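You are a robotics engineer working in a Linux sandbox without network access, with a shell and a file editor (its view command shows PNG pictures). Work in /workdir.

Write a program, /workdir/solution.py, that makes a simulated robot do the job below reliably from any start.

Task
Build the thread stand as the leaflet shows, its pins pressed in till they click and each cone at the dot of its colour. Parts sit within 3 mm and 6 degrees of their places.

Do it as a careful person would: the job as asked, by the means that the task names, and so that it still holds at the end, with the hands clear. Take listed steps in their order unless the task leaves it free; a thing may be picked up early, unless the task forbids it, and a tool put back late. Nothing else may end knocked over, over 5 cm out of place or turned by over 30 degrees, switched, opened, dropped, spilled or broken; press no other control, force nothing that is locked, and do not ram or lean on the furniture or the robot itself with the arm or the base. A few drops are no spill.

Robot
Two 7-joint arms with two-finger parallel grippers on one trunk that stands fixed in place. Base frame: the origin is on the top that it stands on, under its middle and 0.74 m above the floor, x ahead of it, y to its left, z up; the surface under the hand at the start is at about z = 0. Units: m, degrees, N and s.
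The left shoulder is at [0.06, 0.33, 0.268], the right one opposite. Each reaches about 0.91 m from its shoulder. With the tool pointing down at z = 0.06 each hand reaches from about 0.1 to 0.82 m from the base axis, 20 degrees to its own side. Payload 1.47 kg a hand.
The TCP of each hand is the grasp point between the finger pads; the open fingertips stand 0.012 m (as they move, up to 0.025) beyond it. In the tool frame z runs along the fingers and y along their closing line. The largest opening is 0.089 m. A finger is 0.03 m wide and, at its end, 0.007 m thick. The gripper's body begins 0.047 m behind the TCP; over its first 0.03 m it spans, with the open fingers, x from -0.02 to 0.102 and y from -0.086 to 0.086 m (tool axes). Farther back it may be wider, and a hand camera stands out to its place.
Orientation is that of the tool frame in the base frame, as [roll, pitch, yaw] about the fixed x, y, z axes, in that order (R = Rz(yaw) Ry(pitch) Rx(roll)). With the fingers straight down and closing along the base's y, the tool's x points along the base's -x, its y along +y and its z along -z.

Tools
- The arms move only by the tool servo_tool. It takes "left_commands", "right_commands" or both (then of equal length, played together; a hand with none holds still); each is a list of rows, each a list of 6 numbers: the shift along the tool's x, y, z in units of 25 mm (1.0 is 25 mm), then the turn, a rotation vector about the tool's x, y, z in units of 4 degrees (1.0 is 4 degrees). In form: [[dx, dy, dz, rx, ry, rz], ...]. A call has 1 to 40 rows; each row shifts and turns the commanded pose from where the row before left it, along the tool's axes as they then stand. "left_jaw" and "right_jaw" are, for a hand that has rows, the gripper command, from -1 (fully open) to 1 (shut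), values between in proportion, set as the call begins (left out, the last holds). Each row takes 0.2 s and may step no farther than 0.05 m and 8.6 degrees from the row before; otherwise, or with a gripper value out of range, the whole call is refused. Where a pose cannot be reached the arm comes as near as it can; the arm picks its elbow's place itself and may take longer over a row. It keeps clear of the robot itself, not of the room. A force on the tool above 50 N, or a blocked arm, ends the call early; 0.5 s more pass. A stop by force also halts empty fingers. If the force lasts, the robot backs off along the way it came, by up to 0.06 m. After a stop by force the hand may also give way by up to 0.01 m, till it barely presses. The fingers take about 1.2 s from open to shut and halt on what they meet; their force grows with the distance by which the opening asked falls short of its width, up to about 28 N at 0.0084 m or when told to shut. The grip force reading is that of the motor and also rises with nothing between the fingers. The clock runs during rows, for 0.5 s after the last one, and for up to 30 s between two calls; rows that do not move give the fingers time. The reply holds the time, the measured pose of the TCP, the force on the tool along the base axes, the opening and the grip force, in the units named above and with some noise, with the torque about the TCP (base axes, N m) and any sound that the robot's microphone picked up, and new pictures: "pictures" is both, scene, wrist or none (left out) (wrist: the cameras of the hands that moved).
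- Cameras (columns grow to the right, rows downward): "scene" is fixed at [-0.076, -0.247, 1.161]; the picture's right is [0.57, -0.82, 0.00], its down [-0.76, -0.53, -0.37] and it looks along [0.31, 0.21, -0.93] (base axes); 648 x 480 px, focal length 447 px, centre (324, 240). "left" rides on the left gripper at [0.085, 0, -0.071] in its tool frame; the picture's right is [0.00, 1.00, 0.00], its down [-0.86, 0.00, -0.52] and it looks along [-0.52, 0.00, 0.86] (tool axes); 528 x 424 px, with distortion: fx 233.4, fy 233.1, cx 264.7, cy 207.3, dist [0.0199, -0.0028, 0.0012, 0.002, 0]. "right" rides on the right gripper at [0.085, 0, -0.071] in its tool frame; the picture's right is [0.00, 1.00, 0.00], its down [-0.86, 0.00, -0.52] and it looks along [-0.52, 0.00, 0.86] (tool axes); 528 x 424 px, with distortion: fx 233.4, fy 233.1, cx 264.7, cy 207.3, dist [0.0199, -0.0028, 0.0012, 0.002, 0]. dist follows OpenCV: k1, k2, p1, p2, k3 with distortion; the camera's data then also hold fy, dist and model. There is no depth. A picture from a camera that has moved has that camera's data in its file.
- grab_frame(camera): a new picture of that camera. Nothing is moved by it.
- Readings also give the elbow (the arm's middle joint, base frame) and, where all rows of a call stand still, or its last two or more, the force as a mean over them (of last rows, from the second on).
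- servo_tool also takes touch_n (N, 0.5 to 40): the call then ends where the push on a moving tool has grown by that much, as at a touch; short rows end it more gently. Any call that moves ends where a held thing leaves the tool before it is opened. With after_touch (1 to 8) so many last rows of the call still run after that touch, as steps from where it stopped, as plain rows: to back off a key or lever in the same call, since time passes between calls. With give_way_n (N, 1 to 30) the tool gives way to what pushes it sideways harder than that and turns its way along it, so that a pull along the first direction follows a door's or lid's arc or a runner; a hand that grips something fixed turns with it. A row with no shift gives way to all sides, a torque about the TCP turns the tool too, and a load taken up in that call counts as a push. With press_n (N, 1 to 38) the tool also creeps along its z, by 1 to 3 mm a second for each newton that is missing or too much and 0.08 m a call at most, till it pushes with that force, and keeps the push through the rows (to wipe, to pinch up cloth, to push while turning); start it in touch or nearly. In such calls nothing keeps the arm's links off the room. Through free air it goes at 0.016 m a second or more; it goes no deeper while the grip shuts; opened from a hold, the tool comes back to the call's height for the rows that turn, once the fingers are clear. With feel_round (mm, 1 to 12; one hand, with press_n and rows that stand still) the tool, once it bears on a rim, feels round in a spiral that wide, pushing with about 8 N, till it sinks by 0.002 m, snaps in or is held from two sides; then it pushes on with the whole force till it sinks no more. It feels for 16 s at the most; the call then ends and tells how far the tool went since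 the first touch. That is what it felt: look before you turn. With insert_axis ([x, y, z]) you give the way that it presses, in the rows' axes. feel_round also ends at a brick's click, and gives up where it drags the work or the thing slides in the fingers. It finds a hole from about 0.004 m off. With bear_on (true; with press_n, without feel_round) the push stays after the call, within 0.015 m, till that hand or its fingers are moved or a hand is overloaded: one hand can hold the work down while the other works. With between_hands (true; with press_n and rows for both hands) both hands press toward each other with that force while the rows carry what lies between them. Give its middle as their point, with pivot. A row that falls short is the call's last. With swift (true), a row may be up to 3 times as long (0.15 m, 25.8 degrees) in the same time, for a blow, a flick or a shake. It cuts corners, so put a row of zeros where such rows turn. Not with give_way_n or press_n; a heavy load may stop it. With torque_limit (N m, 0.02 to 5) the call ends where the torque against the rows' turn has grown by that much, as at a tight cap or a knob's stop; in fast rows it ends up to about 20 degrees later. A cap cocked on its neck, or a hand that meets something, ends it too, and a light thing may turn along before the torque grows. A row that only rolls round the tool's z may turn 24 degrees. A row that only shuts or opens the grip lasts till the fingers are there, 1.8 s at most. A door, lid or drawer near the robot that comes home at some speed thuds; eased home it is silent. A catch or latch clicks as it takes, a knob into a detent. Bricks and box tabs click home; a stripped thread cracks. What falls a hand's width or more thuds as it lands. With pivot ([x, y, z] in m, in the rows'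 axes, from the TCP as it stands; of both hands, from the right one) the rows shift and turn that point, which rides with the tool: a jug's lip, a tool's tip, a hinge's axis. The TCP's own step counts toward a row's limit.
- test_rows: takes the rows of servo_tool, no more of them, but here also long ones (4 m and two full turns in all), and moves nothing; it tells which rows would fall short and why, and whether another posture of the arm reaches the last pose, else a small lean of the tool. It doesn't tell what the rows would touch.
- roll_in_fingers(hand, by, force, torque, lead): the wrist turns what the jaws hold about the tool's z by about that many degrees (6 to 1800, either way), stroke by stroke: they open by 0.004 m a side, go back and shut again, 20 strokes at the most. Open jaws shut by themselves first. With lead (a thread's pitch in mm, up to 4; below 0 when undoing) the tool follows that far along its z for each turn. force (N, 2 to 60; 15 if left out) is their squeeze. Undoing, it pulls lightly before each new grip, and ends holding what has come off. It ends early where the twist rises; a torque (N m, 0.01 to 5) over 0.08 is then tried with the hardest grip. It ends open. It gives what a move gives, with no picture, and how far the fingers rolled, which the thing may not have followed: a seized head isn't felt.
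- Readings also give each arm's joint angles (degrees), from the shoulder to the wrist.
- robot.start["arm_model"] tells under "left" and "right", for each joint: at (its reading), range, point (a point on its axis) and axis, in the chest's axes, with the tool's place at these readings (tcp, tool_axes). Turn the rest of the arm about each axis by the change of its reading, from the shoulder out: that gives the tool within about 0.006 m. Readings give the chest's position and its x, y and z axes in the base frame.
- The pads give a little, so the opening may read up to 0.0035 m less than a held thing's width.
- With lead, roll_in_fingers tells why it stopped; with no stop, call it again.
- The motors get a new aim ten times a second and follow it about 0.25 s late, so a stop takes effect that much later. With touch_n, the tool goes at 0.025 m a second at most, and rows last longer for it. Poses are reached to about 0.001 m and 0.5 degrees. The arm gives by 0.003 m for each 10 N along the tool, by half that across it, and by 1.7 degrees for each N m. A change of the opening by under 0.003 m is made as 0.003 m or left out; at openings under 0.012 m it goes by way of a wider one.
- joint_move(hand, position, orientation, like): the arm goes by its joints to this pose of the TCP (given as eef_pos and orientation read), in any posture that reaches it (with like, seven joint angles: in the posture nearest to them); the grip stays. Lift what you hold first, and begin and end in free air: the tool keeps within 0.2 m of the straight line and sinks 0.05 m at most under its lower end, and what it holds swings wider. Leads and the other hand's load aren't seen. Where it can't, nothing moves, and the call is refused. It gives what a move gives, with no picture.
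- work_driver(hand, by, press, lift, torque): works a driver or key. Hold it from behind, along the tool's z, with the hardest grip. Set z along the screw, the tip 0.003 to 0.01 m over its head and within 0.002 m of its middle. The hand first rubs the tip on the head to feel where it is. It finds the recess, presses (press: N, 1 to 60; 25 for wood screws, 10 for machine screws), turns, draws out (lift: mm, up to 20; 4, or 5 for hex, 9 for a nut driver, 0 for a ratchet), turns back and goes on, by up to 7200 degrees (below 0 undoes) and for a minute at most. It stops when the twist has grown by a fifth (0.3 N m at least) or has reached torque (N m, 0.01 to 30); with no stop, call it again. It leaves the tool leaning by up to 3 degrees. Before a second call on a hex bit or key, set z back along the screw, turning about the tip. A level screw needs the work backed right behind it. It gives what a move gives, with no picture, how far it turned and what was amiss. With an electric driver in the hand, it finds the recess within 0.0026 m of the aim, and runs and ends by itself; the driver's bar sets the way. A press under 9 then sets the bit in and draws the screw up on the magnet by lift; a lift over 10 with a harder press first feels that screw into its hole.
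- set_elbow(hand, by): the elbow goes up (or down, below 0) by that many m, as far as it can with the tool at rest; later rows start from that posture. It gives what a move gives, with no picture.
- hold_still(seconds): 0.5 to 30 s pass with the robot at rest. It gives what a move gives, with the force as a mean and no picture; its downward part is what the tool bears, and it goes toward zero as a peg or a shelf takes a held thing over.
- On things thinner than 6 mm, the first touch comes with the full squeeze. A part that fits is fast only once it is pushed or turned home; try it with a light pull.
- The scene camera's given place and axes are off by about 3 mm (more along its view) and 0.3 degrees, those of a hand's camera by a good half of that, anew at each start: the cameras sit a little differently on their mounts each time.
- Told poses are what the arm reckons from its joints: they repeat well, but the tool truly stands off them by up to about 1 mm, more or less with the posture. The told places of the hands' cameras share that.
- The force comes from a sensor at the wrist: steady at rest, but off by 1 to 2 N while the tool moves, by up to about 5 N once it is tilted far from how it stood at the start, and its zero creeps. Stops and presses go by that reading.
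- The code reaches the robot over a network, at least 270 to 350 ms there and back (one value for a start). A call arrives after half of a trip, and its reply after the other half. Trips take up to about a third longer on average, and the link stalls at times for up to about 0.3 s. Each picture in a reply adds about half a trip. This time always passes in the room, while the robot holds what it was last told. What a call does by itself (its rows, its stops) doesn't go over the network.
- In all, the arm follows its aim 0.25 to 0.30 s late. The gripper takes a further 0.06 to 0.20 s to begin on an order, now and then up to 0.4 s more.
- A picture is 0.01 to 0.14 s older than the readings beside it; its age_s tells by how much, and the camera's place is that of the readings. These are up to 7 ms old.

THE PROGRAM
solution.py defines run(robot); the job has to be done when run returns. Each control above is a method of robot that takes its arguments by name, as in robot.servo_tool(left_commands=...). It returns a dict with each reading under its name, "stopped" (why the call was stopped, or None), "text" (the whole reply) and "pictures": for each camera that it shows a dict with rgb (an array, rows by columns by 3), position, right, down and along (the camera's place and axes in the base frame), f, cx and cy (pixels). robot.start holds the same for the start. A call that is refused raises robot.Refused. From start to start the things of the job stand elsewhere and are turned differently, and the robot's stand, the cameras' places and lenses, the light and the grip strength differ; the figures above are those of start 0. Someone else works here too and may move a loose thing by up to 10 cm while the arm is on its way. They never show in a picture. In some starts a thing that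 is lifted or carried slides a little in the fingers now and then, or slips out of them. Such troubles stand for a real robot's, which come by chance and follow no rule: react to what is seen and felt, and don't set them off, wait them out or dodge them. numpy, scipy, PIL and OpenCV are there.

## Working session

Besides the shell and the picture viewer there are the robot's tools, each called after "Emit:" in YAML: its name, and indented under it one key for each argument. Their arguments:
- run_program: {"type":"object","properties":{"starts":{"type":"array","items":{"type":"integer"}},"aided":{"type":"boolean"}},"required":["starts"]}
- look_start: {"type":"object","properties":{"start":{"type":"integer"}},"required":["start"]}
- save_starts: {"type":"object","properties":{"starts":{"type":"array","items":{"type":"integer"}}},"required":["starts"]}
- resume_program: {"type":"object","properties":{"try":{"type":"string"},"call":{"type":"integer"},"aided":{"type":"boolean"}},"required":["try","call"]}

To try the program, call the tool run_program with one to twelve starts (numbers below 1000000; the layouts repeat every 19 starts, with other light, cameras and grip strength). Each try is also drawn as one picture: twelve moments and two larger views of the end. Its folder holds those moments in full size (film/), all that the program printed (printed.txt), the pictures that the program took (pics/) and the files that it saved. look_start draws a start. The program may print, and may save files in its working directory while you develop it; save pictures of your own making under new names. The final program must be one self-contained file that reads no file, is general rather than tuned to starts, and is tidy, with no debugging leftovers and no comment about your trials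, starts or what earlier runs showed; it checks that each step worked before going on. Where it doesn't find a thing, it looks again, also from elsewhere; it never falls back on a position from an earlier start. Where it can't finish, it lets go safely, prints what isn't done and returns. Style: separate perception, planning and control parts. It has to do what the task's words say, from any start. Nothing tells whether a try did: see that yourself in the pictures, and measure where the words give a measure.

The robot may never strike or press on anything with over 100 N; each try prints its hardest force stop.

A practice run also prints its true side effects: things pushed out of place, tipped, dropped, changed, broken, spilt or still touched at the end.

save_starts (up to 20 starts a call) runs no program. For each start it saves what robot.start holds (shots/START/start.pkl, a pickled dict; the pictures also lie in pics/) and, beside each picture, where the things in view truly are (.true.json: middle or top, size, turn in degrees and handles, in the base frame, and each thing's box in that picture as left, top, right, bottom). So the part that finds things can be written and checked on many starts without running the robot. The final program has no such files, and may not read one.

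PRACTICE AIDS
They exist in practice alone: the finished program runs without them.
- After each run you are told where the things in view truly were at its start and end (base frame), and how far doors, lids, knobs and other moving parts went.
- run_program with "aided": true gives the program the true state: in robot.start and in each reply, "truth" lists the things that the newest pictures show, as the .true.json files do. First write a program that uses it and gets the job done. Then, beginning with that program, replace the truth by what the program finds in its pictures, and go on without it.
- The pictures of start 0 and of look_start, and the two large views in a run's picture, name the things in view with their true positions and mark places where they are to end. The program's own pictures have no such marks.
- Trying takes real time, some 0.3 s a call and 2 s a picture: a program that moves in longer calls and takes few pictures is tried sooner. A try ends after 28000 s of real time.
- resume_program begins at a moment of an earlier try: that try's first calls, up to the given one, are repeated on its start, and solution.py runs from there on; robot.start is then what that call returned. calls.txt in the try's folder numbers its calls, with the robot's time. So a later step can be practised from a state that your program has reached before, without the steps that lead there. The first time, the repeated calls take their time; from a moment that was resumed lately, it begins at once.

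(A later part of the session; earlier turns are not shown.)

```bash
cd /workdir/dev; cat p0_head.py p1_geom.py p2_arm.py
```

```text
"""Builds the thread stand: pins, felt pads, cone holders, cones, mast and guide.

Perception fits edge models of the parts to the hand cameras' pictures. Planning picks grips,
postures and paths that keep clear of the scene. Control runs them by feel, and checks each step.
"""
import itertools
from dataclasses import dataclass, replace

import cv2
import numpy as np
from scipy import ndimage
from scipy.spatial.transform import Rotation

# =====================================================================================
# Geometry helpers
# =====================================================================================

EX, EY, EZ = np.eye(3)
FLIP = np.diag([1.0, -1.0, -1.0])
HANDS = ("left", "right")


def vec(*values):
    return np.array(values, float)


def unit(v):
    v = np.asarray(v, float)
    return v / np.maximum(np.linalg.norm(v, axis=-1, keepdims=True), 1e-12)


def norm(v):
    return float(np.linalg.norm(v))


def _turn(angle, i, j):
    c, s = np.cos(angle), np.sin(angle)
    out = np.zeros(np.shape(angle) + (3, 3))
    out[..., 3 - i - j, 3 - i - j] = 1
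    out[..., i, i] = out[..., j, j] = c
    out[..., j, i], out[..., i, j] = s, -s
    return out


def rot_x(angle):
    return _turn(angle, 1, 2)


def rot_y(angle):
    return _turn(angle, 2, 0)


def rot_z(angle):
    return _turn(angle, 0, 1)


def rot_of(rotvec):
    return cv2.Rodrigues(np.asarray(rotvec, float))[0]


def rotvec_of(matrix):
    return Rotation.from_matrix(matrix).as_rotvec()


def rot_between(a, b):
    """The smallest rotation that takes direction a to direction b."""
    axis = np.cross(unit(a), unit(b))
    if norm(axis) < 1e-9 and np.dot(a, b) < 0:
        return rot_of(np.pi * unit(np.cross(a, EX if abs(unit(a)[0]) < 0.9 else EY)))
    return rot_of(unit(axis) * np.arctan2(norm(axis), unit(a) @ unit(b)))


def angle_between(a, b):
    return float(np.degrees(np.arccos(np.clip(unit(a) @ unit(b), -1, 1))))


class Pose:
    """A rigid placement: position p and rotation matrix R."""

    def __init__(self, p=(0, 0, 0), R=None):
        self.p = np.array(p, float)
        self.R = np.eye(3) if R is None else np.array(R, float)

    def __matmul__(self, other):
        if isinstance(other, Pose):
            return Pose(self.p + self.R @ other.p, self.R @ other.R)
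        return np.asarray(other, float) @ self.R.T + self.p

    def inv(self):
        return Pose(-self.R.T @ self.p, self.R.T)

    def shifted(self, d):
        return Pose(self.p + d, self.R)

    def raised(self, dz):
        return self.shifted(EZ * dz)

    def toward(self, other, t):
        turn = rot_of(t * rotvec_of(self.R.T @ other.R))
        return Pose(self.p + t * (other.p - self.p), self.R @ turn)

    def turn_to(self, other):
        return np.degrees(norm(rotvec_of(self.R.T @ other.R)))

    @property
    def axis(self):
        return self.R[:, 2]

    @property
    def yaw(self):
        return float(np.arctan2(self.R[1, 0], self.R[0, 0]))


def tool_down(heading, lean=0.0):
    """Tool orientation with the camera on the side `heading` (degrees about z).

    A positive lean tips the hand away from that side, which lifts the camera."""
    return rot_z(np.radians(heading)) @ FLIP @ rot_y(np.radians(lean))


@dataclass
class Solid:
    """A box with half sizes `half`; its upright edges are rounded by `corner`."""
    pose: Pose
    half: np.ndarray
    corner: float = 0.0

    def distance(self, points):
        local = np.abs((points - self.pose.p) @ self.pose.R) - self.half
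        flat = local[:, :2] + self.corner
        side = np.hypot(*np.maximum(flat, 0).T) + np.minimum(flat.max(1), 0) - self.corner
        return (np.hypot(np.maximum(side, 0), np.maximum(local[:, 2], 0))
                + np.minimum(np.maximum(side, local[:, 2]), 0))

    def moved(self, pose):
        return Solid(pose @ self.pose, self.half, self.corner)


def block(low, high):
    low, high = vec(*low), vec(*high)
    return Solid(Pose((low + high) / 2), (high - low) / 2)


def drum(radius, bottom, top, at=(0, 0)):
    return Solid(Pose((*at, (bottom + top) / 2)), vec(radius, radius, (top - bottom) / 2), radius)


# =====================================================================================
# Robot model: kinematics and hull
# =====================================================================================

SHOULDER = {"left": vec(0.06, 0.33, 0.268), "right": vec(0.06, -0.33, 0.268)}
JOINT_SIGN = {"left": vec(-1, 1, -1, -1, -1, 1, -1), "right": vec(1, 1, 1, -1, 1, 1, 1)}
JOINT_ZERO = vec(0, 0, 0, 180, 0, 0, 0)
JOINT_LOW = np.radians([-175, -116, -175, -1, -175, -95, -175])
JOINT_HIGH = np.radians([175, 118, 175, 183, 175, 178, 175])
JOINT_COST = vec(1.0, 1.5, 1.0, 1.0, 0.6, 0.6, 0.35)
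UPPER_ARM, FOREARM, WRIST = vec(0.0525, 0, 0.293), vec(0.0775, 0, -0.3425), vec(0.076, 0, -0.247)
FULL_OPENING = 0.0889
CAMERA_AT = vec(0.085, 0, -0.071)
CAMERA_LOOKS = vec(-0.5187, 0, 0.855)

# Capsules (link, end, end, radius) of the right arm; the left arm is its mirror image.
LINK_CAPSULES = (
    (0, (0, 0, -0.22), (0, 0, 0), 0.05),
    (1, (0, 0, 0), (0, 0.075, 0), 0.05),
    (1, (0, 0.075, 0.03), (0, 0.075, 0.11), 0.049),
    (1, (0, 0.04, 0.115), (0, 0, 0.115), 0.051),
    (1, (0, 0, 0.15), (0, 0, 0.19), 0.049),
    (2, (-0.0525, 0, -0.07), (0, 0.015, 0), 0.048),
    (2, (0, -0.05, 0), (0, -0.02, 0), 0.048),
    (3, (0, -0.078, 0), (0.0775, -0.07, -0.085), 0.048),
    (3, (0.0775, -0.035, -0.087), (0.0775, 0, -0.09), 0.048),
    (3, (0.0775, 0, -0.12), (0.0775, 0, -0.17), 0.045),
    (4, (0, -0.005, 0.15), (0, -0.055, 0.08), 0.036),
    (4, (0, -0.058, 0.055), (0, -0.065, 0), 0.036),
    (4, (0, -0.04, 0), (0, -0.02, 0), 0.04),
    (5, (0, 0, 0), (0.076, 0, 0), 0.043),
    (5, (0.076, 0, -0.025), (0.076, 0, -0.075), 0.043),
    (5, (0.025, 0, -0.015), (0.05, 0, -0.03), 0.04),
)
LINK_PAIRS = ((0, 3), (0, 4), (0, 5), (0, 6), (1, 4), (1, 5), (1, 6), (2, 5), (2, 6), (3, 6), (4, 6))


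def beads(a, b, radius, gap=None):
    """Spheres (x, y, z, radius) along a segment."""
    a, b = vec(*a), vec(*b)
    count = int(np.ceil(norm(b - a) / (gap or 0.75 * radius))) + 1
    return np.column_stack([np.linspace(a, b, count), np.full(count, radius)])


def link_spheres(hand):
    mirror = vec(1, -1 if hand == "left" else 1, 1, 1)
    return [np.vstack([beads(a, b, r) for k, a, b, r in LINK_CAPSULES if k == link]) * mirror
            for link in range(6)]


LINK_SPHERES = {hand: link_spheres(hand) for hand in HANDS}


def fingertip(opening):
    """How far the fingertips stand beyond the TCP at an opening."""
    return 0.055 * np.cos(np.arcsin((opening / 2 - 0.009) / 0.055)) - 0.0299


def hand_spheres(opening):
    """The gripper and its camera as spheres in the tool frame."""
    tip, half = fingertip(opening), opening / 2
    parts = [beads((0, 0, -0.15), (0, 0, -0.115), 0.039),
             beads((0, -0.022, -0.1), (0, 0.022, -0.1), 0.033),
             beads((0, -0.03, -0.073), (0, 0.03, -0.073), 0.027),
             beads((0.022, -0.04, -0.0555), (0.022, 0.04, -0.0555), 0.0095, 0.01),
             beads((-0.04, 0, -0.11), (-0.04, 0, -0.095), 0.024),
             beads((0.04, 0, -0.115), (0.075, 0, -0.092), 0.011),
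             beads((0.092, 0, -0.082), (0.092, 0, -0.082), 0.023)]
    for s in (-1, 1):
        for x in (-0.0115, 0, 0.0115):
            y = s * (half + 0.0035)
            parts.append(beads((x, y, tip - 0.0035), (x, y, tip - 0.009), 0.0036, 0.006))
        for x in (-0.009, 0.009):
            y = s * (half + 0.007)
            parts.append(beads((x, y, tip - 0.017), (x, y, tip - 0.036), 0.007, 0.01))
            parts.append(beads((1.6 * x, s * 0.041, -0.059), (1.6 * x, s * 0.041, -0.059), 0.012))
        knuckle = (0, s * (half + 0.034), tip - 0.076)
        parts.append(beads((0, s * (half + 0.013), tip - 0.048), knuckle, 0.013, 0.012))
        parts.append(beads(knuckle, (0, s * 0.045, -0.087), 0.011, 0.014)[1:])
    return np.vstack(parts)


def joints_from(hand, reading):
    return np.radians(JOINT_SIGN[hand] * np.array(reading) + JOINT_ZERO)


def joints_as_read(hand, q):
    return (np.degrees(q) - JOINT_ZERO) * JOINT_SIGN[hand]


def link_frames(hand, q):
    """(origin, axes) of the seven links, the last being the tool, for postures q[..., 7]."""
    q = np.asarray(q)
    shoulder = np.broadcast_to(SHOULDER[hand], q.shape[:-1] + (3,))
    r1 = rot_z(q[..., 0])
    r2 = r1 @ rot_y(q[..., 1])
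    r3 = r2 @ rot_z(q[..., 2])
    r4 = r3 @ rot_y(-q[..., 3])
    r5 = r4 @ rot_z(-q[..., 4])
    r6 = r5 @ rot_y(q[..., 5])
    elbow = shoulder + r3 @ UPPER_ARM
    wrist = elbow + r4 @ FOREARM
    return [(shoulder, r1), (shoulder, r2), (elbow, r3), (elbow, r4), (wrist, r5), (wrist, r6),
            (wrist + r6 @ WRIST, r6 @ rot_z(-q[..., 6]) @ FLIP)]


def tool_pose(hand, q):
    return Pose(*link_frames(hand, q)[-1])


def jacobian(hand, q):
    frames = link_frames(hand, q)
    tcp = frames[-1][0]
    columns = []
    for (origin, axes), k, sign in zip(frames, (2, 1, 2, 1, 2, 1, 2), (1, 1, 1, -1, -1, 1, 1)):
        axis = sign * axes[..., k]
        columns.append(np.concatenate([np.cross(axis, tcp - origin), 0.25 * axis], -1))
    return np.stack(columns, -1)


def limit_margin(q):
    return np.minimum(q - JOINT_LOW, JOINT_HIGH - q).min(-1)


def postures_for(hand, pose, step=6.0):
    """All postures that reach a tool pose, sampled over the last joint (closed form)."""
    q7 = np.radians(np.arange(-170, 171, step))
    r6 = pose.R @ FLIP @ rot_z(q7)
    reach = pose.p - r6 @ WRIST - SHOULDER[hand]
    la, lb = norm(UPPER_ARM), norm(FOREARM)
    cosine = ((reach ** 2).sum(1) - la ** 2 - lb ** 2) / (2 * la * lb)
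    straight = np.arctan2(UPPER_ARM[2], UPPER_ARM[0]) - np.arctan2(FOREARM[2], FOREARM[0])
    q4 = straight - np.arccos(np.clip(cosine, -1, 1))
    bend = rot_y(-q4)
    u3 = unit(UPPER_ARM + bend @ FOREARM)
    v3 = np.cross(EY, u3)
    u, pitch_axis = unit(reach), r6[:, :, 1]
    along = (u * pitch_axis).sum(1)
    e1 = unit(pitch_axis - along[:, None] * u)
    c = -(bend[:, :, 2] * u3).sum(1) * along / (
        (bend[:, :, 2] * v3).sum(1) * np.sqrt(np.maximum(1 - along ** 2, 1e-12)) + 1e-12)
    valid = (np.abs(cosine) < 1) & (np.abs(c) <= 1)
    s = np.sqrt(np.maximum(1 - c ** 2, 0))
    local = np.stack([u3, np.broadcast_to(EY, u3.shape), v3], 1)
    found = []
    for side in (1, -1):
        v = c[:, None] * e1 + side * s[:, None] * np.cross(u, e1)
        r3 = np.stack([u, np.cross(u, v), v], 2) @ local
        rest = (r3 @ bend).transpose(0, 2, 1) @ r6
        q5, q6 = np.arctan2(rest[:, 0, 1], rest[:, 1, 1]), np.arctan2(-rest[:, 2, 0], rest[:, 2, 2])
        for flip in (1, -1):
            q1 = np.arctan2(flip * r3[:, 1, 2], flip * r3[:, 0, 2])
            q2 = flip * np.arccos(np.clip(r3[:, 2, 2], -1, 1))
            q3 = np.arctan2(flip * r3[:, 2, 1], -flip * r3[:, 2, 0])
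            found.append(np.stack([q1, q2, q3, q4, q5, q6, q7], 1)[valid])
    found = np.vstack(found)
    return found[limit_margin(found) > np.radians(4)]


def follow(hand, q, pose, rounds=4):
    """Postures that reach a pose from postures q[n, 7] by least joint motion, and what they miss by."""
    for _ in range(rounds + 1):
        p, axes = link_frames(hand, q)[-1]
        turn = 0.5 * np.cross(axes, pose.R, axisa=-2, axisb=-2).sum(-2)
        error = np.concatenate([pose.p - p, 0.25 * turn], -1)
        missed, reached = np.linalg.norm(error, axis=-1), q
        jac = jacobian(hand, q)
        jac_t = np.swapaxes(jac, -1, -2)
        q = q + (jac_t @ np.linalg.solve(jac @ jac_t + 1e-5 * np.eye(6), error[..., None]))[..., 0]
    return reached, missed


def placed_spheres(hand, q, tool):
    """The spheres of each link in the base frame, for postures q[n, 7]."""
    return [(origin[:, None] + local[:, :3] @ axes.transpose(0, 2, 1), local[:, 3])
            for (origin, axes), local in zip(link_frames(hand, q), LINK_SPHERES[hand] + [tool])]


def arm_spheres(hand, q, tool):
    return np.vstack([np.column_stack([centres[0], radii]) for centres, radii in placed_spheres(hand, q[None], tool)])


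def moved_spheres(pose, spheres):
    return np.column_stack([pose @ spheres[:, :3], spheres[:, 3]])
```

```bash
cd /workdir/dev; cat p3a_view.py p3b_parts.py
```

```text
# =====================================================================================
# Perception: pictures, outlines and their fit
# =====================================================================================


class View:
    """One picture with the camera that took it; `spheres` is the robot, which hides a part of it."""

    def __init__(self, picture, spheres, mount=None, tint=1.0):
        axes = np.column_stack([picture["right"], picture["down"], picture["along"]])
        u, _, vt = np.linalg.svd(axes)
        self.told = Pose(picture["position"], u @ vt)
        self.pose = self.told @ (mount or Pose())
        self.tint = tint
        self.focal = vec(picture["f"], picture.get("fy", picture["f"]))
        self.centre = vec(picture["cx"], picture["cy"])
        self.dist = np.array(picture.get("dist", np.zeros(5)), float)
        self.rgb = cv2.GaussianBlur(np.asarray(picture["rgb"], np.float32), (0, 0), 0.6)
        self.height, self.width = self.rgb.shape[:2]
        self.hidden_beyond = self._depth_of(spheres)
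        self.clear = cv2.erode(np.isinf(self.hidden_beyond).astype(np.uint8), np.ones((5, 5)), borderValue=0)

    def _depth_of(self, spheres):
        depths = (spheres[:, :3] - self.pose.p) @ self.pose.axis
        order = [k for k in np.argsort(-depths) if depths[k] > 1.5 * spheres[k, 3]]
        centres, radii = spheres[order, None, :3], spheres[order, 3]
        sight = unit(centres - self.pose.p)
        side = unit(np.cross(sight, self.pose.R[:, 1]))
        turn = np.linspace(0, 2 * np.pi, 12, endpoint=False)[:, None]
        rims = centres + (radii[:, None, None] + 0.002) * (np.cos(turn) * side + np.sin(turn) * np.cross(sight, side))
        image = np.full((self.height, self.width), np.inf, np.float32)
        for outline, depth in zip(self.project(rims), depths[order] - radii):
            if outline.min() > -900:
                cv2.fillConvexPoly(image, outline.round().astype(np.int32), float(depth))
        return image

    def project(self, points, pose=None):
        pose = pose or self.pose
        local = (np.asarray(points) - pose.p) @ pose.R
        depth = np.maximum(local[..., 2], 1e-4)
        x, y = local[..., 0] / depth, local[..., 1] / depth
        k1, k2, p1, p2, k3 = self.dist
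        r2 = np.minimum(x * x + y * y, 4.0)
        gain = 1 + r2 * (k1 + r2 * (k2 + r2 * k3))
        uv = np.stack([x * gain + 2 * p1 * x * y + p2 * (r2 + 2 * x * x),
                       y * gain + 2 * p2 * x * y + p1 * (r2 + 2 * y * y)], -1) * self.focal + self.centre
        return np.where((r2 < 4.0)[..., None], uv, -1000.0)

    def shows(self, points, uv=None, border=3):
        """Which points lie in the picture and are not hidden by the own hand."""
        uv = self.project(points) if uv is None else uv
        inside = ((uv > border) & (uv < vec(self.width, self.height) - 1 - border)).all(-1)
        column = np.clip(uv[..., 0], 0, self.width - 1).astype(np.intp)
        row = np.clip(uv[..., 1], 0, self.height - 1).astype(np.intp)
        return inside & ((points - self.pose.p) @ self.pose.axis < self.hidden_beyond[row, column])

    def colours(self, uv):
        grid = np.asarray(uv, np.float32).reshape(-1, uv.shape[-2], 2)
        out = cv2.remap(self.rgb, grid[..., 0], grid[..., 1], cv2.INTER_CUBIC, borderMode=cv2.BORDER_REPLICATE)
        return out.reshape(uv.shape[:-1] + (3,))


ANY = vec(0, 0, 0)
BRIGHT = vec(1, 1, 1) / np.sqrt(3)
DARK = -BRIGHT
WARM = vec(1, 0, -1) / np.sqrt(2)


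@dataclass
class Outline:
    """Sample points on the edges of a part, in the part's frame.

    A point with a `radius` lies on the axis of a round body and stands for one of its two flanks.
    Other points are seen when one of their two `faces` is; `tone` is how the inner side differs."""
    point: np.ndarray
    along: np.ndarray
    outward: np.ndarray
    faces: np.ndarray
    radius: np.ndarray
    taper: np.ndarray
    tone: np.ndarray

    def _columns(self):
        return [self.point, self.along, self.outward, self.faces, self.radius, self.taper, self.tone]

    def __add__(self, other):
        return Outline(*[np.concatenate(pair) for pair in zip(self._columns(), other._columns())])

    def __getitem__(self, chosen):
        return Outline(*[column[chosen] for column in self._columns()])

    def __len__(self):
        return len(self.point)

    def moved(self, pose):
        turned = [column @ pose.R.T for column in (self.along, self.outward, self.faces)]
        return Outline(pose @ self.point, *turned, self.radius, self.taper, self.tone)

    def seen_from(self, eye):
        """(points, tangents, outward directions, visibility) for eyes [..., 3] in the part's frame."""
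        sight = np.asarray(eye)[..., None, :] - self.point
        towards = unit(sight)
        facing = np.maximum((towards * self.faces[:, 0]).sum(-1), (towards * self.faces[:, 1]).sum(-1)) > 0.08
        is_flank = self.radius != 0
        if not is_flank.any():
            return [np.broadcast_to(a, sight.shape) for a in (self.point, self.along, self.outward)] + [facing]
        height = (sight * self.along).sum(-1)
        radial = sight - height[..., None] * self.along
        cosine = (np.abs(self.radius) - self.taper * height) / np.maximum(np.linalg.norm(radial, axis=-1), 1e-9)
        sine = np.sign(self.radius) * np.sqrt(np.maximum(1 - cosine ** 2, 0))
        radial = unit(radial)
        normal = cosine[..., None] * radial + sine[..., None] * np.cross(self.along, radial)
        return (self.point + np.abs(self.radius)[:, None] * normal, self.along - self.taper[:, None] * normal,
                np.where(is_flank[:, None], normal, self.outward), np.where(is_flank, np.abs(cosine) < 0.85, facing))


def _outline(point, along, outward, face_a, face_b, tone, radius=0.0, taper=0.0):
    point, along, outward, face_a, face_b, tone = np.broadcast_arrays(point, along, outward, face_a, face_b, tone)
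    count = len(point)
    return Outline(point, along, outward, np.stack([face_a, face_b], 1), np.zeros(count) + radius,
                   np.zeros(count) + taper, tone)


def ring(radius, z, count, tone=ANY, face=1, wall=None, at=(0, 0)):
    """A circle on a face that looks up (1) or down (-1); with `wall`, also seen with a wall of that taper."""
    turn = (np.arange(count) + 0.5) * 2 * np.pi / count
    out = np.column_stack([np.cos(turn), np.sin(turn), np.zeros(count)])
    side = face * EZ if wall is None else unit(out + wall * EZ)
    return _outline(vec(*at, z) + radius * out, np.cross(EZ, out), out, face * EZ, side, tone)


def disc_edge(radius, thickness, count, tone, is_hole=False):
    """Where a flat disc, or the hole through it, stands against what lies behind."""
    top, bottom = ring(radius, thickness, count, tone), ring(radius, 0, count, tone)
    wall = (-1 if is_hole else 1) * top.outward[:, None].repeat(2, 1)
    top.faces, bottom.faces = unit(0.1 * EZ - wall), wall
    return top + bottom


def flanks(low, high, count, tone=ANY):
    """Both flanks of a round body about z, from (radius, z) low to (radius, z) high."""
    share = np.tile((np.arange(count) + 0.5) / count, 2)
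    radius = (low[0] + share * (high[0] - low[0])) * np.repeat([1, -1], count)
    points = np.outer(low[1] + share * (high[1] - low[1]), EZ)
    return _outline(points, EZ, EX, EZ, EZ, tone, radius, (low[0] - high[0]) / (high[1] - low[1]))


def crease(a, b, count, face_a, face_b, tone=ANY, outward=None):
    share = ((np.arange(count) + 0.5) / count)[:, None]
    a, b = vec(*a), vec(*b)
    outward = face_a + face_b if outward is None else outward
    return _outline(a + share * (b - a), unit(b - a), outward, face_a, face_b, tone)


def box_edges(low, high, counts, tone=ANY):
    """The twelve edges of a box, with counts[k] points on those along axis k."""
    corners, parts = np.array([low, high], float), []
    for k in range(3):
        i, j = (k + 1) % 3, (k + 2) % 3
        for si, sj in itertools.product((0, 1), repeat=2):
            ends = corners.copy()
            ends[:, i], ends[:, j] = corners[si, i], corners[sj, j]
            if counts[k]:
                parts.append(crease(*ends, counts[k], (2 * si - 1) * np.eye(3)[i], (2 * sj - 1) * np.eye(3)[j], tone))
    return sum(parts[1:], parts[0])


def hidden_by(solids, eye, points, slack=0.002):
    """Which points have one of the solids between them and the eye."""
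    hidden = np.zeros(len(points), bool)
    sight = eye - points
    length = np.linalg.norm(sight, axis=1)
    sight = sight / length[:, None]
    for solid in solids:
        gone = np.clip(((solid.pose.p - points) * sight).sum(1) - norm(solid.half), 0.004, length)
        active = np.flatnonzero(np.linalg.norm(np.cross(solid.pose.p - points, sight), axis=1) < norm(solid.half))
        for _ in range(14):
            if not len(active):
                break
            distance = solid.distance(points[active] + gone[active, None] * sight[active])
            hidden[active[distance < slack]] = True
            gone[active] += distance
            active = active[(distance >= slack) & (gone[active] < length[active])]
    return hidden


@dataclass
class Matches:
    """Outline points of a part and where their edges were found in one view."""
    view: View
    points: np.ndarray
    normals: np.ndarray
    found: np.ndarray
    weights: np.ndarray

    def misses(self, pose, camera=None):
        return ((self.view.project(pose @ self.points, camera) - self.found) * self.normals).sum(1)


def match_edges(view, outline, pose, reach, screens=()):
    """Looks across each visible outline point, up to `reach` pixels, for the picture's edge."""
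    points, along, outward, visible = outline.seen_from(pose.inv() @ view.pose.p)
    world = pose @ points
    visible = visible & view.shows(world)
    if screens and visible.any():
        visible[visible] = ~hidden_by(screens, view.pose.p, world[visible])
    if not visible.any():
        return None
    points, along, outward, tone = points[visible], along[visible], outward[visible], outline.tone[visible]
    uv = view.project(world[visible])
    tangent = unit(view.project(pose @ (points + 5e-4 * along)) - uv)
    normal = tangent[:, ::-1] * vec(1, -1)
    normal *= np.where(((view.project(pose @ (points + 5e-4 * outward)) - uv) * normal).sum(1) < 0, -1, 1)[:, None]
    steps = np.arange(-np.ceil(reach) - 1.5, np.ceil(reach) + 1.6, 0.5)
    line = uv[:, None] + steps[:, None] * normal[:, None]
    colour = np.mean([view.colours(line + shift * tangent[:, None]) for shift in (-1.0, 0.0, 1.0)], 0)
    fall = (colour[:, :-2] - colour[:, 2:]) / (colour.mean((1, 2))[:, None, None] + 25)
    steps = steps[1:-1]
    strength = np.where(tone.any(1)[:, None], (fall * tone[:, None]).sum(-1), np.linalg.norm(fall, axis=-1))
    before, here, after = strength[:, :-2], strength[:, 1:-1], strength[:, 2:]
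    rank = np.where((here >= before) & (here > after), here * np.exp(-(steps[1:-1] / reach) ** 2), 0)
    rows, best = np.arange(len(uv)), rank.argmax(1)
    a, b, c = before[rows, best], here[rows, best], after[rows, best]
    offset = steps[1:-1][best] + 0.25 * np.clip((a - c) / np.minimum(a - 2 * b + c, -1e-9), -1, 1)
    weights = np.where(rank[rows, best] > 0, np.clip((b - 0.012) / 0.05, 0, 1), 0)
    return Matches(view, points, normal, uv + offset[:, None] * normal, weights)


@dataclass
class Fit:
    """A fitted pose, how many outline points were in view, and the share of them that found its edge."""
    pose: Pose
    seen: int = 0
    support: float = 0.0


def nudged(pose, change, frame=None):
    """A pose shifted by change[:3] and turned by change[3:], about the origin and axes of `frame`."""
    frame = frame or Pose(pose.p)
    return frame @ Pose(change[:3], rot_of(change[3:])) @ frame.inv() @ pose


def solve_robustly(misses, weights, change, play, tolerance):
    """Gauss-Newton steps on misses(change) in pixels, with `play` as the prior spread of each term."""
    free = np.flatnonzero(play > 0)
    for _ in range(3):
        miss = misses(change)
        slope = np.column_stack([(misses(change + 1e-5 * np.eye(len(change))[k]) - miss) / 1e-5 for k in free])
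        trust = weights / (1 + (miss / tolerance) ** 2) ** 2 / 0.5 ** 2
        normal = slope.T @ (slope * trust[:, None]) + np.diag(play[free] ** -2.0)
        change = change.copy()
        change[free] -= np.linalg.solve(normal, slope.T @ (trust * miss) + change[free] / play[free] ** 2)
    return change


def agreement(misses, weights):
    return float(np.mean(weights * np.exp(-0.5 * (misses / 0.8) ** 2)))


def fit_outline(views, outline, pose, play, frame, reaches, screens=()):
    """Fits a part's pose to the views; `play` is its prior spread in shift and turn (see nudged)."""
    change = np.zeros(6)
    for reach in reaches:
        current = nudged(pose, change, frame)
        sets = [m for m in (match_edges(view, outline, current, reach, screens) for view in views) if m]
        if not sets:
            return Fit(pose)
        weights = np.concatenate([m.weights for m in sets])

        def misses(c):
            moved = nudged(pose, c, frame)
            return np.concatenate([m.misses(moved) for m in sets])

        change = solve_robustly(misses, weights, change, play, 0.6 * reach)
    return Fit(nudged(pose, change, frame), len(weights), agreement(misses(change), weights))


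def fit_mount(views, outline, pose):
    """How a hand's camera sits off its told place, from several views of one resting part.

    Returns the camera's offset and the part's fit."""
    play = vec(0.01, 0.01, 0.001, 0, 0, 0.03, 0.002, 0.002, 0.003, 0.003, 0.003, 0.003)
    change = np.zeros(12)
    for reach in (7, 5, 3, 2, 1.5):
        for view in views:
            view.pose = view.told @ nudged(Pose(), change[6:])
        sets = [m for m in (match_edges(view, outline, nudged(pose, change[:6]), reach) for view in views) if m]
        if not sets:
            return Pose(), Fit(pose)
        weights = np.concatenate([m.weights for m in sets])

        def misses(c):
            moved, mount = nudged(pose, c[:6]), nudged(Pose(), c[6:])
            return np.concatenate([m.misses(moved, m.view.told @ mount) for m in sets])

        change = solve_robustly(misses, weights, change, play, 0.6 * reach)
    return nudged(Pose(), change[6:]), Fit(nudged(pose, change[:6]), len(weights), agreement(misses(change), weights))


# =====================================================================================
# Perception: the parts and the boards that they come on
# =====================================================================================

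STATIONS = (-0.135, -0.055, 0.055, 0.135)
DOT_Y, PLATE_TOP, BOSS_TOP, SOCKET_TOP, BOARD_TOP = -0.048, 0.017, 0.029, 0.047, 0.009


def joined(outlines):
    outlines = list(outlines)
    return sum(outlines[1:], outlines[0])


def rim(low, high, z, counts, tone=ANY, face=1):
    """The four edges of a level rectangle."""
    (x0, y0), (x1, y1), up = low, high, face * EZ
    return joined([crease((x0, y0, z), (x1, y0, z), counts[0], up, up, tone, -EY),
                   crease((x0, y1, z), (x1, y1, z), counts[0], up, up, tone, EY),
                   crease((x0, y0, z), (x0, y1, z), counts[1], up, up, tone, -EX),
                   crease((x1, y0, z), (x1, y1, z), counts[1], up, up, tone, EX)])


def on_its_side(height, middle, slope=0.0):
    """Rest of a part whose axis lies along -x, its point at `middle` being `height` over the top."""
    return Pose((0, 0, height), rot_y(-np.pi / 2 - slope)) @ Pose((0, 0, -middle))


@dataclass(eq=False)
class Kind:
    """A kind of thing. Its frame lies in the middle of its foot, with z up as it is built in."""
    name: str
    outline: Outline
    solids: list
    rests: dict
    height: float = 0.0
    is_round: bool = False
    hull: np.ndarray = None
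    cell: float = 0.0015

    @property
    def radius(self):
        return max(norm(s.half[:2]) if not s.corner else s.corner for s in self.solids)


PIN = Kind(
    "spool pin",
    flanks((0.0045, 0.014), (0.0045, 0.091), 12) + flanks((0.0038, 0.002), (0.0038, 0.011), 2)
    + ring(0.0027, 0.097, 6) + ring(0.0033, 0.0, 6, face=-1, wall=0),
    [drum(0.0045, 0, 0.097)], {"lying": on_its_side(0.0045, 0.0485)}, 0.097, True,
    beads((0, 0, 0.004), (0, 0, 0.093), 0.005, 0.008))

PAD = Kind(
    "felt pad",
    disc_edge(0.0279, 0.008, 32, DARK) + disc_edge(0.0085, 0.008, 12, BRIGHT, is_hole=True),
    [drum(0.027, 0, 0.008)], {"standing": Pose()}, 0.008, True,
    np.array([(0.022 * np.cos(a), 0.022 * np.sin(a), 0.004, 0.006) for a in np.arange(16) * np.pi / 8]))

HOLDER = Kind(
    "cone holder",
    ring(0.0143, 0.04, 20, BRIGHT) + ring(0.0048, 0.04, 12, DARK) + flanks((0.0185, 0.002), (0.0146, 0.038), 5)
    + ring(0.0187, 0.0, 20, face=-1, wall=0.1),
    [drum(0.0195, 0, 0.02), drum(0.0172, 0.02, 0.04)],
    {"standing": Pose(), "lying": on_its_side(0.016, 0.02, 0.105), "upside down": Pose((0, 0, 0.04), FLIP)},
    0.04, True, np.array([(0, 0, 0.012, 0.0215), (0, 0, 0.028, 0.018)]))

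CONE = Kind(
    "cone",
    ring(0.011, 0.11, 16, wall=0) + ring(0.0072, 0.11, 14, DARK) + ring(0.0188, 0.099, 20, wall=0.1)
    + flanks((0.0272, 0.014), (0.019, 0.097), 12) + ring(0.0255, 0.0, 20, face=-1, wall=0.1),
    [drum(0.028, 0, 0.035), drum(0.0255, 0.035, 0.068), drum(0.0222, 0.068, 0.1), drum(0.0115, 0.1, 0.11)],
    {"standing": Pose(), "lying": on_its_side(0.0225, 0.055, 0.095)}, 0.11, True,
    np.array([(0, 0, z, 0.0295 - 0.1 * z) for z in (0.018, 0.036, 0.054, 0.072, 0.092)]
             + [(0.02 * np.cos(a), 0.02 * np.sin(a), 0.006, 0.008) for a in np.arange(10) * np.pi / 5]))

THREAD = joined(ring(0.0286 - 0.099 * z, z, 10, face=0, wall=0.1) for z in (0.03, 0.055, 0.08))

MAST = Kind(
    "mast", box_edges((-0.004, -0.008, 0), (0.004, 0.008, 0.2), (2, 3, 14)),
    [block((-0.004, -0.008, 0), (0.004, 0.008, 0.2))],
    {"lying": on_its_side(0.004, 0.1), "on edge": on_its_side(0.008, 0.1) @ Pose(R=rot_z(np.pi / 2))},
    0.2, False, beads((0, 0, 0.008), (0, 0, 0.192), 0.009, 0.01), 0.002)

GUIDE = Kind(
    "guide",
    box_edges((-0.148, -0.0125, 0.018), (0.148, 0.0125, 0.026), (16, 3, 0))
    + joined(ring(0.0052, 0.0265, 8, WARM, at=(x, 0)) for x in STATIONS)
    + rim((-0.0085, -0.0125), (0.0085, 0.0125), 0, (2, 3), face=-1)
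    + rim((-0.0048, -0.0088), (0.0048, 0.0088), 0, (2, 3), face=-1),
    [block((-0.148, -0.0125, 0.018), (0.148, 0.0125, 0.027)), block((-0.0085, -0.0125, 0), (0.0085, 0.0125, 0.018))],
    {"standing": Pose(), "upside down": Pose((0, 0, 0.0265), FLIP),
     "on edge": Pose((0, 0.013, 0.0125), rot_x(np.pi / 2))}, 0.026, False,
    np.vstack([beads((-0.142, y, 0.022), (0.142, y, 0.022), 0.008, 0.014) for y in (-0.006, 0.006)]
              + [beads((0, -0.004, 0.009), (0, 0.004, 0.009), 0.011)]), 0.003)

DOT_EDGES = joined(ring(0.011, PLATE_TOP, 24, DARK, at=(x, DOT_Y)) for x in STATIONS)
BOSS_HOLES = joined(ring(0.00407, BOSS_TOP, 10, DARK, at=(x, 0)) for x in STATIONS)
PLATE_COLOUR = np.float32([1.0, 0.98, 0.89])
PLATE_FACE = joined(ring(0.015, PLATE_TOP, 6, at=(x, 0.03)) for x in STATIONS)
DOTS = [ring(0.005, PLATE_TOP, 8, at=(x, DOT_Y)) for x in STATIONS]
BASE = Kind(
    "base", DOT_EDGES + rim((-0.1725, -0.066), (0.1725, 0.054), PLATE_TOP, (16, 6), BRIGHT),
    [block((-0.1725, -0.066, 0), (0.1725, 0.054, PLATE_TOP)), block((-0.0085, -0.0125, 0), (0.0085, 0.0125, SOCKET_TOP))]
    + [drum(0.007, 0, BOSS_TOP, (x, 0)) for x in STATIONS], {"standing": Pose()}, cell=0.004)

BOARD_EDGES = rim((-0.16, -0.135), (0.16, 0.135), BOARD_TOP, (20, 16), WARM)
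BOARD_SLAB = block((-0.16, -0.135, 0), (0.16, 0.135, BOARD_TOP))
PIN_BOARD = Kind(
    "pin board", BOARD_EDGES + rim((0.12, -0.1175), (0.15, 0.1175), 0.038, (2, 14)),
    [BOARD_SLAB, block((0.12, -0.1175, 0), (0.15, 0.1175, 0.038))], {"standing": Pose()}, cell=0.004)
CONE_BOARD = Kind(
    "cone board", BOARD_EDGES + rim((0.11, 0.0055), (0.14, 0.0345), 0.038, (2, 2)),
    [BOARD_SLAB, block((0.11, 0.005, 0), (0.14, 0.035, 0.04))]
    + [block((x - 0.006, -0.123, 0), (x + 0.006, -0.079, 0.03)) for x in (-0.075, 0.075)],
    {"standing": Pose()}, cell=0.004)
SLOTS = {PIN: (PIN_BOARD, [Pose((0.135, y, BOARD_TOP)) for y in (-0.1005, -0.0335, 0.0335, 0.1005)]),
         MAST: (CONE_BOARD, [Pose((0.125, 0.02, BOARD_TOP), rot_z(np.pi / 2))])}
NEEDED = {PIN: 4, PAD: 4, HOLDER: 4, CONE: 4, MAST: 1, GUIDE: 1}

TABLE = block((-2, -2, -1), (2, 2, 0))
AROUND_PIN_BOARD = [
    block((-2, 0.3, -1), (2, 2, 2)),  # side wall
    block((0.435, -2, -1), (2, 2, 2)),  # front wall
    Solid(Pose((0.295, 0.045, 0.125), rot_y(0.55)), vec(0.02, 0.22, 0.165)),  # leaflet
    block((0.185, -0.465, 0), (0.435, -0.165, 0.11))]  # tub
HEAD_POST = ([drum(0.05, 0, 0.09, (0.003, 0)), block((-0.13, -0.031, 0.088), (0.076, 0.031, 0.118)),
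              Solid(Pose((-0.0925, 0, 0.425), rot_y(-0.291)), vec(0.03, 0.03, 0.34), 0.03),
              drum(0.11, 0.69, 0.91, (-0.16, 0))])
COLUMNS = [drum(0.064, 0, 0.02, SHOULDER[hand][:2]) for hand in HANDS]


@dataclass(eq=False)
class Thing:
    """A thing as it was last seen."""
    kind: Kind
    pose: Pose
    rest: str = "standing"
    support: float = 0.0
    seen: int = 0
    hue: float = None

    @property
    def middle(self):
        return self.pose @ vec(0, 0, self.kind.height / 2)

    @property
    def solids(self):
        return [solid.moved(self.pose) for solid in self.kind.solids]

    def placed(self, frame):
        return replace(self, pose=frame @ self.pose)
```

```bash
cd /workdir/dev; cat p3c_find.py p3d_scene.py
```

```text
# =====================================================================================
# Perception: finding things on the table
# =====================================================================================


class TopView:
    """The edges of several pictures, laid onto level planes over a patch of the table."""

    def __init__(self, views, low, high, cell):
        self.views, self.cell = views, cell
        self.grid = np.stack(np.meshgrid(np.arange(low[0], high[0], cell), np.arange(low[1], high[1], cell),
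                                         indexing="ij"), -1).astype(np.float32)
        self._planes = {}

    def _edges_of(self, view, z):
        shape = self.grid.shape[:2]
        points = np.dstack([self.grid[::4, ::4], np.full(self.grid[::4, ::4].shape[:2], z)])
        sparse = np.dstack([view.project(points), unit(view.pose.p - points)[..., 2]]).astype(np.float32)
        rows, columns = np.indices(shape, np.float32) / 4
        u, v, steepness = cv2.split(cv2.remap(sparse, columns, rows, cv2.INTER_LINEAR, borderMode=cv2.BORDER_REPLICATE))
        seen = (cv2.remap(view.clear, u, v, cv2.INTER_NEAREST) > 0) & (steepness > 0.5)
        blur = 0.4 * self.cell * view.focal[0] / max(view.pose.p[2] - z, 0.05)
        image = cv2.remap(cv2.GaussianBlur(np.log(view.rgb + 20), (0, 0), blur), u, v, cv2.INTER_LINEAR)
        image = cv2.GaussianBlur(image, (0, 0), 0.7)
        gx, gy = cv2.Sobel(image, cv2.CV_32F, 0, 1, scale=1 / 8), cv2.Sobel(image, cv2.CV_32F, 1, 0, scale=1 / 8)
        xx, yy, xy = (cv2.transform(product, np.full((1, 3), 1 / 3)) for product in (gx * gx, gy * gy, gx * gy))
        energy = xx + yy + np.float32(0.015 ** 2)
        planes = [(xx - yy) / energy, 2 * xy / energy]
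        for tone in (BRIGHT, WARM):
            sx, sy = cv2.transform(gx, tone[None]), cv2.transform(gy, tone[None])
            length = np.sqrt(sx * sx + sy * sy + np.float32(0.025 ** 2))
            planes += [sx / length, sy / length]
        return np.stack(planes + [np.ones_like(energy)]) * seen

    def planes(self, z):
        """Doubled edge direction, slope of brightness and slope of warmth at a height, as means over the views."""
        level = round(z / 0.0045)
        if level not in self._planes:
            total = sum(self._edges_of(view, 0.0045 * level) for view in self.views)
            self._planes[level] = total[:-1] / np.maximum(total[-1], 1)
        return self._planes[level]

    def scores(self, outline, most=56):
        """How well the outline, seen from above, fits with its origin over each cell."""
        points, along, outward, visible = outline.seen_from(vec(0, 0, 10))
        chosen = np.flatnonzero(visible & (np.abs(along[:, 2]) < 0.5))
        chosen = chosen[np.linspace(0, len(chosen) - 1, min(most, len(chosen))).round().astype(int)]
        total = np.zeros(self.grid.shape[:2], np.float32)
        for k in chosen:
            normal = unit(vec(along[k, 1], -along[k, 0]))
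            nx, ny = normal if normal @ outward[k, :2] > 0 else -normal
            bright, warm = outline.tone[k] @ BRIGHT, outline.tone[k] @ WARM
            weights = (0, 0, -bright * nx, -bright * ny, -warm * nx, -warm * ny) if outline.tone[k].any() else (
                nx * nx - ny * ny, 2 * nx * ny)
            shift = np.round(points[k, :2] / self.cell).astype(int)
            source, target = (tuple(slice(max(s * d, 0), max(size + min(s * d, 0), 0))
                                    for d, size in zip(shift, total.shape)) for s in (1, -1))
            for plane, weight in zip(self.planes(points[k, 2]), weights):
                if abs(weight) > 0.01 and total[target].size:
                    cv2.scaleAdd(plane[source], weight, total[target], total[target])
        return total / len(chosen)

    def peaks(self, kind, poses, count):
        """The best places of a kind of thing that stands in one of the poses, shifted over the patch."""
        best, which = np.full(self.grid.shape[:2], -1, np.float32), np.zeros(self.grid.shape[:2], int)
        for index, pose in enumerate(poses):
            score = self.scores(kind.outline.moved(pose))
            which[score > best] = index
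            best = np.maximum(best, score)
        tops = np.argwhere((best == ndimage.maximum_filter(best, 7)) & (best > 0.2))
        tops = tops[np.argsort(-best[tuple(tops.T)])[:count]]
        return [poses[which[i, j]].shifted(vec(*self.grid[i, j], 0)) for i, j in tops]


def headings_for(kind, rest):
    """The turns about the vertical under which a thing at rest has to be looked for."""
    if kind.is_round and rest != "lying":
        return [0.0]
    length = max(kind.height / 2, kind.radius)
    span = {BASE: 2 * np.pi, HOLDER: 2 * np.pi, CONE: 2 * np.pi}.get(kind, 2 * np.pi if rest == "on edge" else np.pi)
    turns = np.arange(0, span, 2.5 * kind.cell / length)
    return turns[turns < 0.9] - 0.45 if kind in (PIN_BOARD, CONE_BOARD) else turns


def play_of(kind, rest, shift, rise):
    """Prior spread of a resting thing's pose, in shift and turn."""
    if kind.is_round and rest != "lying":
        return vec(shift, shift, rise, 0, 0, 0)
    turn = shift / max(kind.height / 2, kind.radius)
    tilt = 0 if kind in (BASE, PIN_BOARD, CONE_BOARD) else min(turn, 0.04)
    return vec(shift, shift, rise, tilt, tilt, turn)


def refit(views, thing, shift, rise=0.0005, screens=(), outline=None):
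    """The thing, fitted to the views from where it is thought to be."""
    depth = min(norm(view.pose.p - thing.middle) for view in views)
    reaches = np.geomspace(np.clip(1.5 * shift * views[0].focal[0] / depth, 2, 10), 1.5, 3)
    fit = fit_outline(views, outline or thing.kind.outline, thing.pose, play_of(thing.kind, thing.rest, shift, rise),
                      Pose(thing.middle), reaches, screens)
    return replace(thing, pose=fit.pose, support=fit.support, seen=fit.seen)


def candidates(views, kind, rest, low, high, count):
    """Rough places where a thing of this kind may rest in a patch of the table."""
    margin = max(kind.height / 2, kind.radius)
    top = TopView(views, low - margin, high + margin, kind.cell)
    level = 0.0045 if kind.height else 0.0
    poses = [Pose((0, 0, level), rot_z(turn)) @ kind.rests[rest] for turn in headings_for(kind, rest)]
    found = [Thing(kind, pose.raised(-level), rest) for pose in top.peaks(kind, poses, 2 * count)]
    return [thing for thing in found if (low < thing.middle[:2]).all() and (thing.middle[:2] < high).all()][:count]


def hue_gap(a, b):
    return np.abs((a - b + 180) % 360 - 180)


def colours_of(views, surface, pose):
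    """The colours of a surface's points, wherever a view shows them."""
    colours = [np.zeros((0, 3))]
    for view in views:
        points, _, _, visible = surface.seen_from(pose.inv() @ view.pose.p)
        points = (pose @ points)[visible]
        points = points[view.shows(points)]
        if len(points):
            colours.append(view.colours(view.project(points)) / view.tint)
    return np.concatenate(colours).astype(np.float32)


def hue_of(colours, least_saturation):
    """The hue (degrees) that most of the colours share, or None."""
    if len(colours) < 5:
        return None
    hues, saturations, _ = cv2.cvtColor(np.maximum(colours, 0)[None], cv2.COLOR_RGB2HSV)[0].T
    alike = (hue_gap(hues[:, None], hues) < 15) & (saturations > least_saturation)
    best = np.argmax(alike.sum(1))
    return float(hues[best]) if alike[best].mean() > 0.55 else None


# =====================================================================================
# Perception: what stands where
# =====================================================================================

SURE, DOUBTFUL = 0.55, 0.35  # support above which a thing is taken as found, and below which as gone


def levelled(pose, z=0.0):
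    return Pose((*pose.p[:2], z), rot_z(pose.yaw))


def overlap(thing, solids):
    """How deep the core of a thing lies in any of the solids."""
    core = thing.pose @ thing.kind.hull[:, :3]
    return max((-(solid.distance(core) - 0.5 * thing.kind.hull[:, 3]).min() for solid in solids), default=-1.0)


class Scene:
    """The base, the two boards, the loose parts and the parts built so far (these in the base's frame)."""

    def __init__(self):
        self.fixtures = {}
        self.furniture = []
        self.loose = []
        self.built = []
        self.dot_hues = []

    @property
    def base(self):
        return self.fixtures[BASE].pose

    def in_place(self, thing):
        return thing.placed(self.base) if thing in self.built else thing

    def solids(self, *left_out):
        """The solids of all loose and built parts."""
        return [solid for thing in self.loose + self.built if thing not in left_out
                for solid in self.in_place(thing).solids]

    def supports(self):
        return [TABLE] + [solid for thing in self.fixtures.values() for solid in thing.solids]

    def level_at(self, point):
        """Height of the table, board or base plate under a point."""
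        plates = [thing.solids[0] for thing in self.fixtures.values()]
        return max([2 * plate.half[2] for plate in plates if plate.distance(vec(*point[:2], 0.004)[None]) < 0.004],
                   default=0.0)

    def missing(self, kind):
        """How many parts of a kind are neither built in nor known to lie somewhere."""
        return NEEDED[kind] - sum(t.kind is kind for t in self.built) - len(self.at_hand(kind))

    def at_hand(self, kind, hue=None):
        return [t for t in self.loose if t.kind is kind and t.support >= DOUBTFUL and hue in (None, t.hue)]

    # ---- base and boards

    def spot_fixture(self, views, kind, low, high):
        """Searches a patch of the table for the base or a board."""
        found = [refit([view], thing, 2 * kind.cell, 0.004, self.solids())
                 for view in views for thing in candidates([view], kind, "standing", low, high, 6)]
        found = [thing for thing in found if thing.seen >= 0.6 * len(kind.outline)]
        best = max(found, key=lambda thing: thing.support, default=None)
        if best is None or best.support < (0.8 if kind is BASE else 0.62):
            return False
        self.move_fixture(kind, best.pose)
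        return True

    def furnish(self):
        """Places the walls, the leaflet and the tub, which stand around the pin board."""
        self.furniture = [solid.moved(Pose(self.fixtures[PIN_BOARD].pose.p)) for solid in AROUND_PIN_BOARD]

    def move_fixture(self, kind, pose):
        """Notes a new place of the base or a board; what stands in a board's slots goes along."""
        pose, before = levelled(pose), self.fixtures.get(kind)
        for part, (board, slots) in SLOTS.items():
            if board is kind and before is None:
                self.loose += [Thing(part, pose @ slot, "in its slot", 1.0) for slot in slots]
            elif board is kind:
                for thing in self.loose:
                    if thing.kind is part and thing.rest == "in its slot":
                        thing.pose = pose @ before.pose.inv() @ thing.pose
        self.fixtures[kind] = Thing(kind, pose)

    def sight_base(self, views, screens=()):
        """The base as these views show it from its known place."""
        return refit(views, self.fixtures[BASE], 0.002, 0.001, self.solids() + list(screens),
                     BASE.outline + BOSS_HOLES)

    def read_dots(self, views):
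        """Notes the hues of the dots, and returns the camera's tint, which the pale plate gives away."""
        tint = np.median(colours_of(views, PLATE_FACE, self.base), 0) / PLATE_COLOUR
        hues = [hue_of(colours_of(views, dot, self.base) / tint, 0.1) for dot in DOTS]
        if None not in hues:
            self.dot_hues = hues
        return tint

    # ---- loose parts

    def _dot_hue_of(self, views, cone):
        hue = hue_of(colours_of(views, THREAD, cone.pose), 0.3)
        if hue is not None:
            nearest = min(self.dot_hues, key=lambda dot: hue_gap(dot, hue))
            if hue_gap(nearest, hue) < 30:
                return nearest
        return None

    def spot(self, views, kind, centre, radius):
        """Searches the table around a point for parts of a kind and keeps the best of all known."""
        low, high = centre[:2] - radius, centre[:2] + radius
        screens = self.solids(*[thing for thing in self.loose if thing.kind is kind or thing.support < SURE])
        found = []
        for rest in kind.rests:
            for thing in candidates(views, kind, rest, low, high, 4 + NEEDED[kind]):
                thing.pose = thing.pose.raised(self.level_at(thing.middle))
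                thing = refit(views, thing, 2 * kind.cell, 0.001, screens)
                if kind is CONE:
                    thing.hue = self._dot_hue_of(views, thing)
                if thing.support >= SURE and thing.seen >= 0.25 * len(kind.outline) and (
                        kind is not CONE or thing.hue is not None):
                    found.append(thing)
        self._keep_best(kind, found)

    def _keep_best(self, kind, found):
        built = [thing for thing in self.built if thing.kind is kind]
        others = [thing for thing in self.loose if thing.kind is not kind]
        taken = self.furniture + HEAD_POST + COLUMNS + self.solids(*self.loose)
        kept = []
        for thing in sorted(found + [t for t in self.loose if t.kind is kind], key=lambda t: -t.support):
            rivals = kept + [t for t in others if t.support > thing.support]
            if (len(kept) + len(built) < NEEDED[kind]
                    and overlap(thing, taken + [solid for t in rivals for solid in t.solids]) < 0
                    and (thing.hue is None or thing.hue not in [t.hue for t in kept + built])):
                kept.append(thing)
        self.loose = others + kept

    def check(self, view, screens=()):
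        """Marks the loose parts that the view should show but does not, and returns them."""
        gone = []
        for thing in self.loose:
            if (thing.kind not in SLOTS and thing.support >= DOUBTFUL and norm(thing.middle - view.pose.p) < 0.35
                    and view.shows(thing.middle[None], border=25)):
                seen = refit([view], thing, 0.003, 0.001, self.solids(thing) + list(screens))
                if seen.seen >= 0.3 * len(thing.kind.outline) and seen.support < 0.25:
                    thing.support = 0.0
                    gone.append(thing)
        return gone
```

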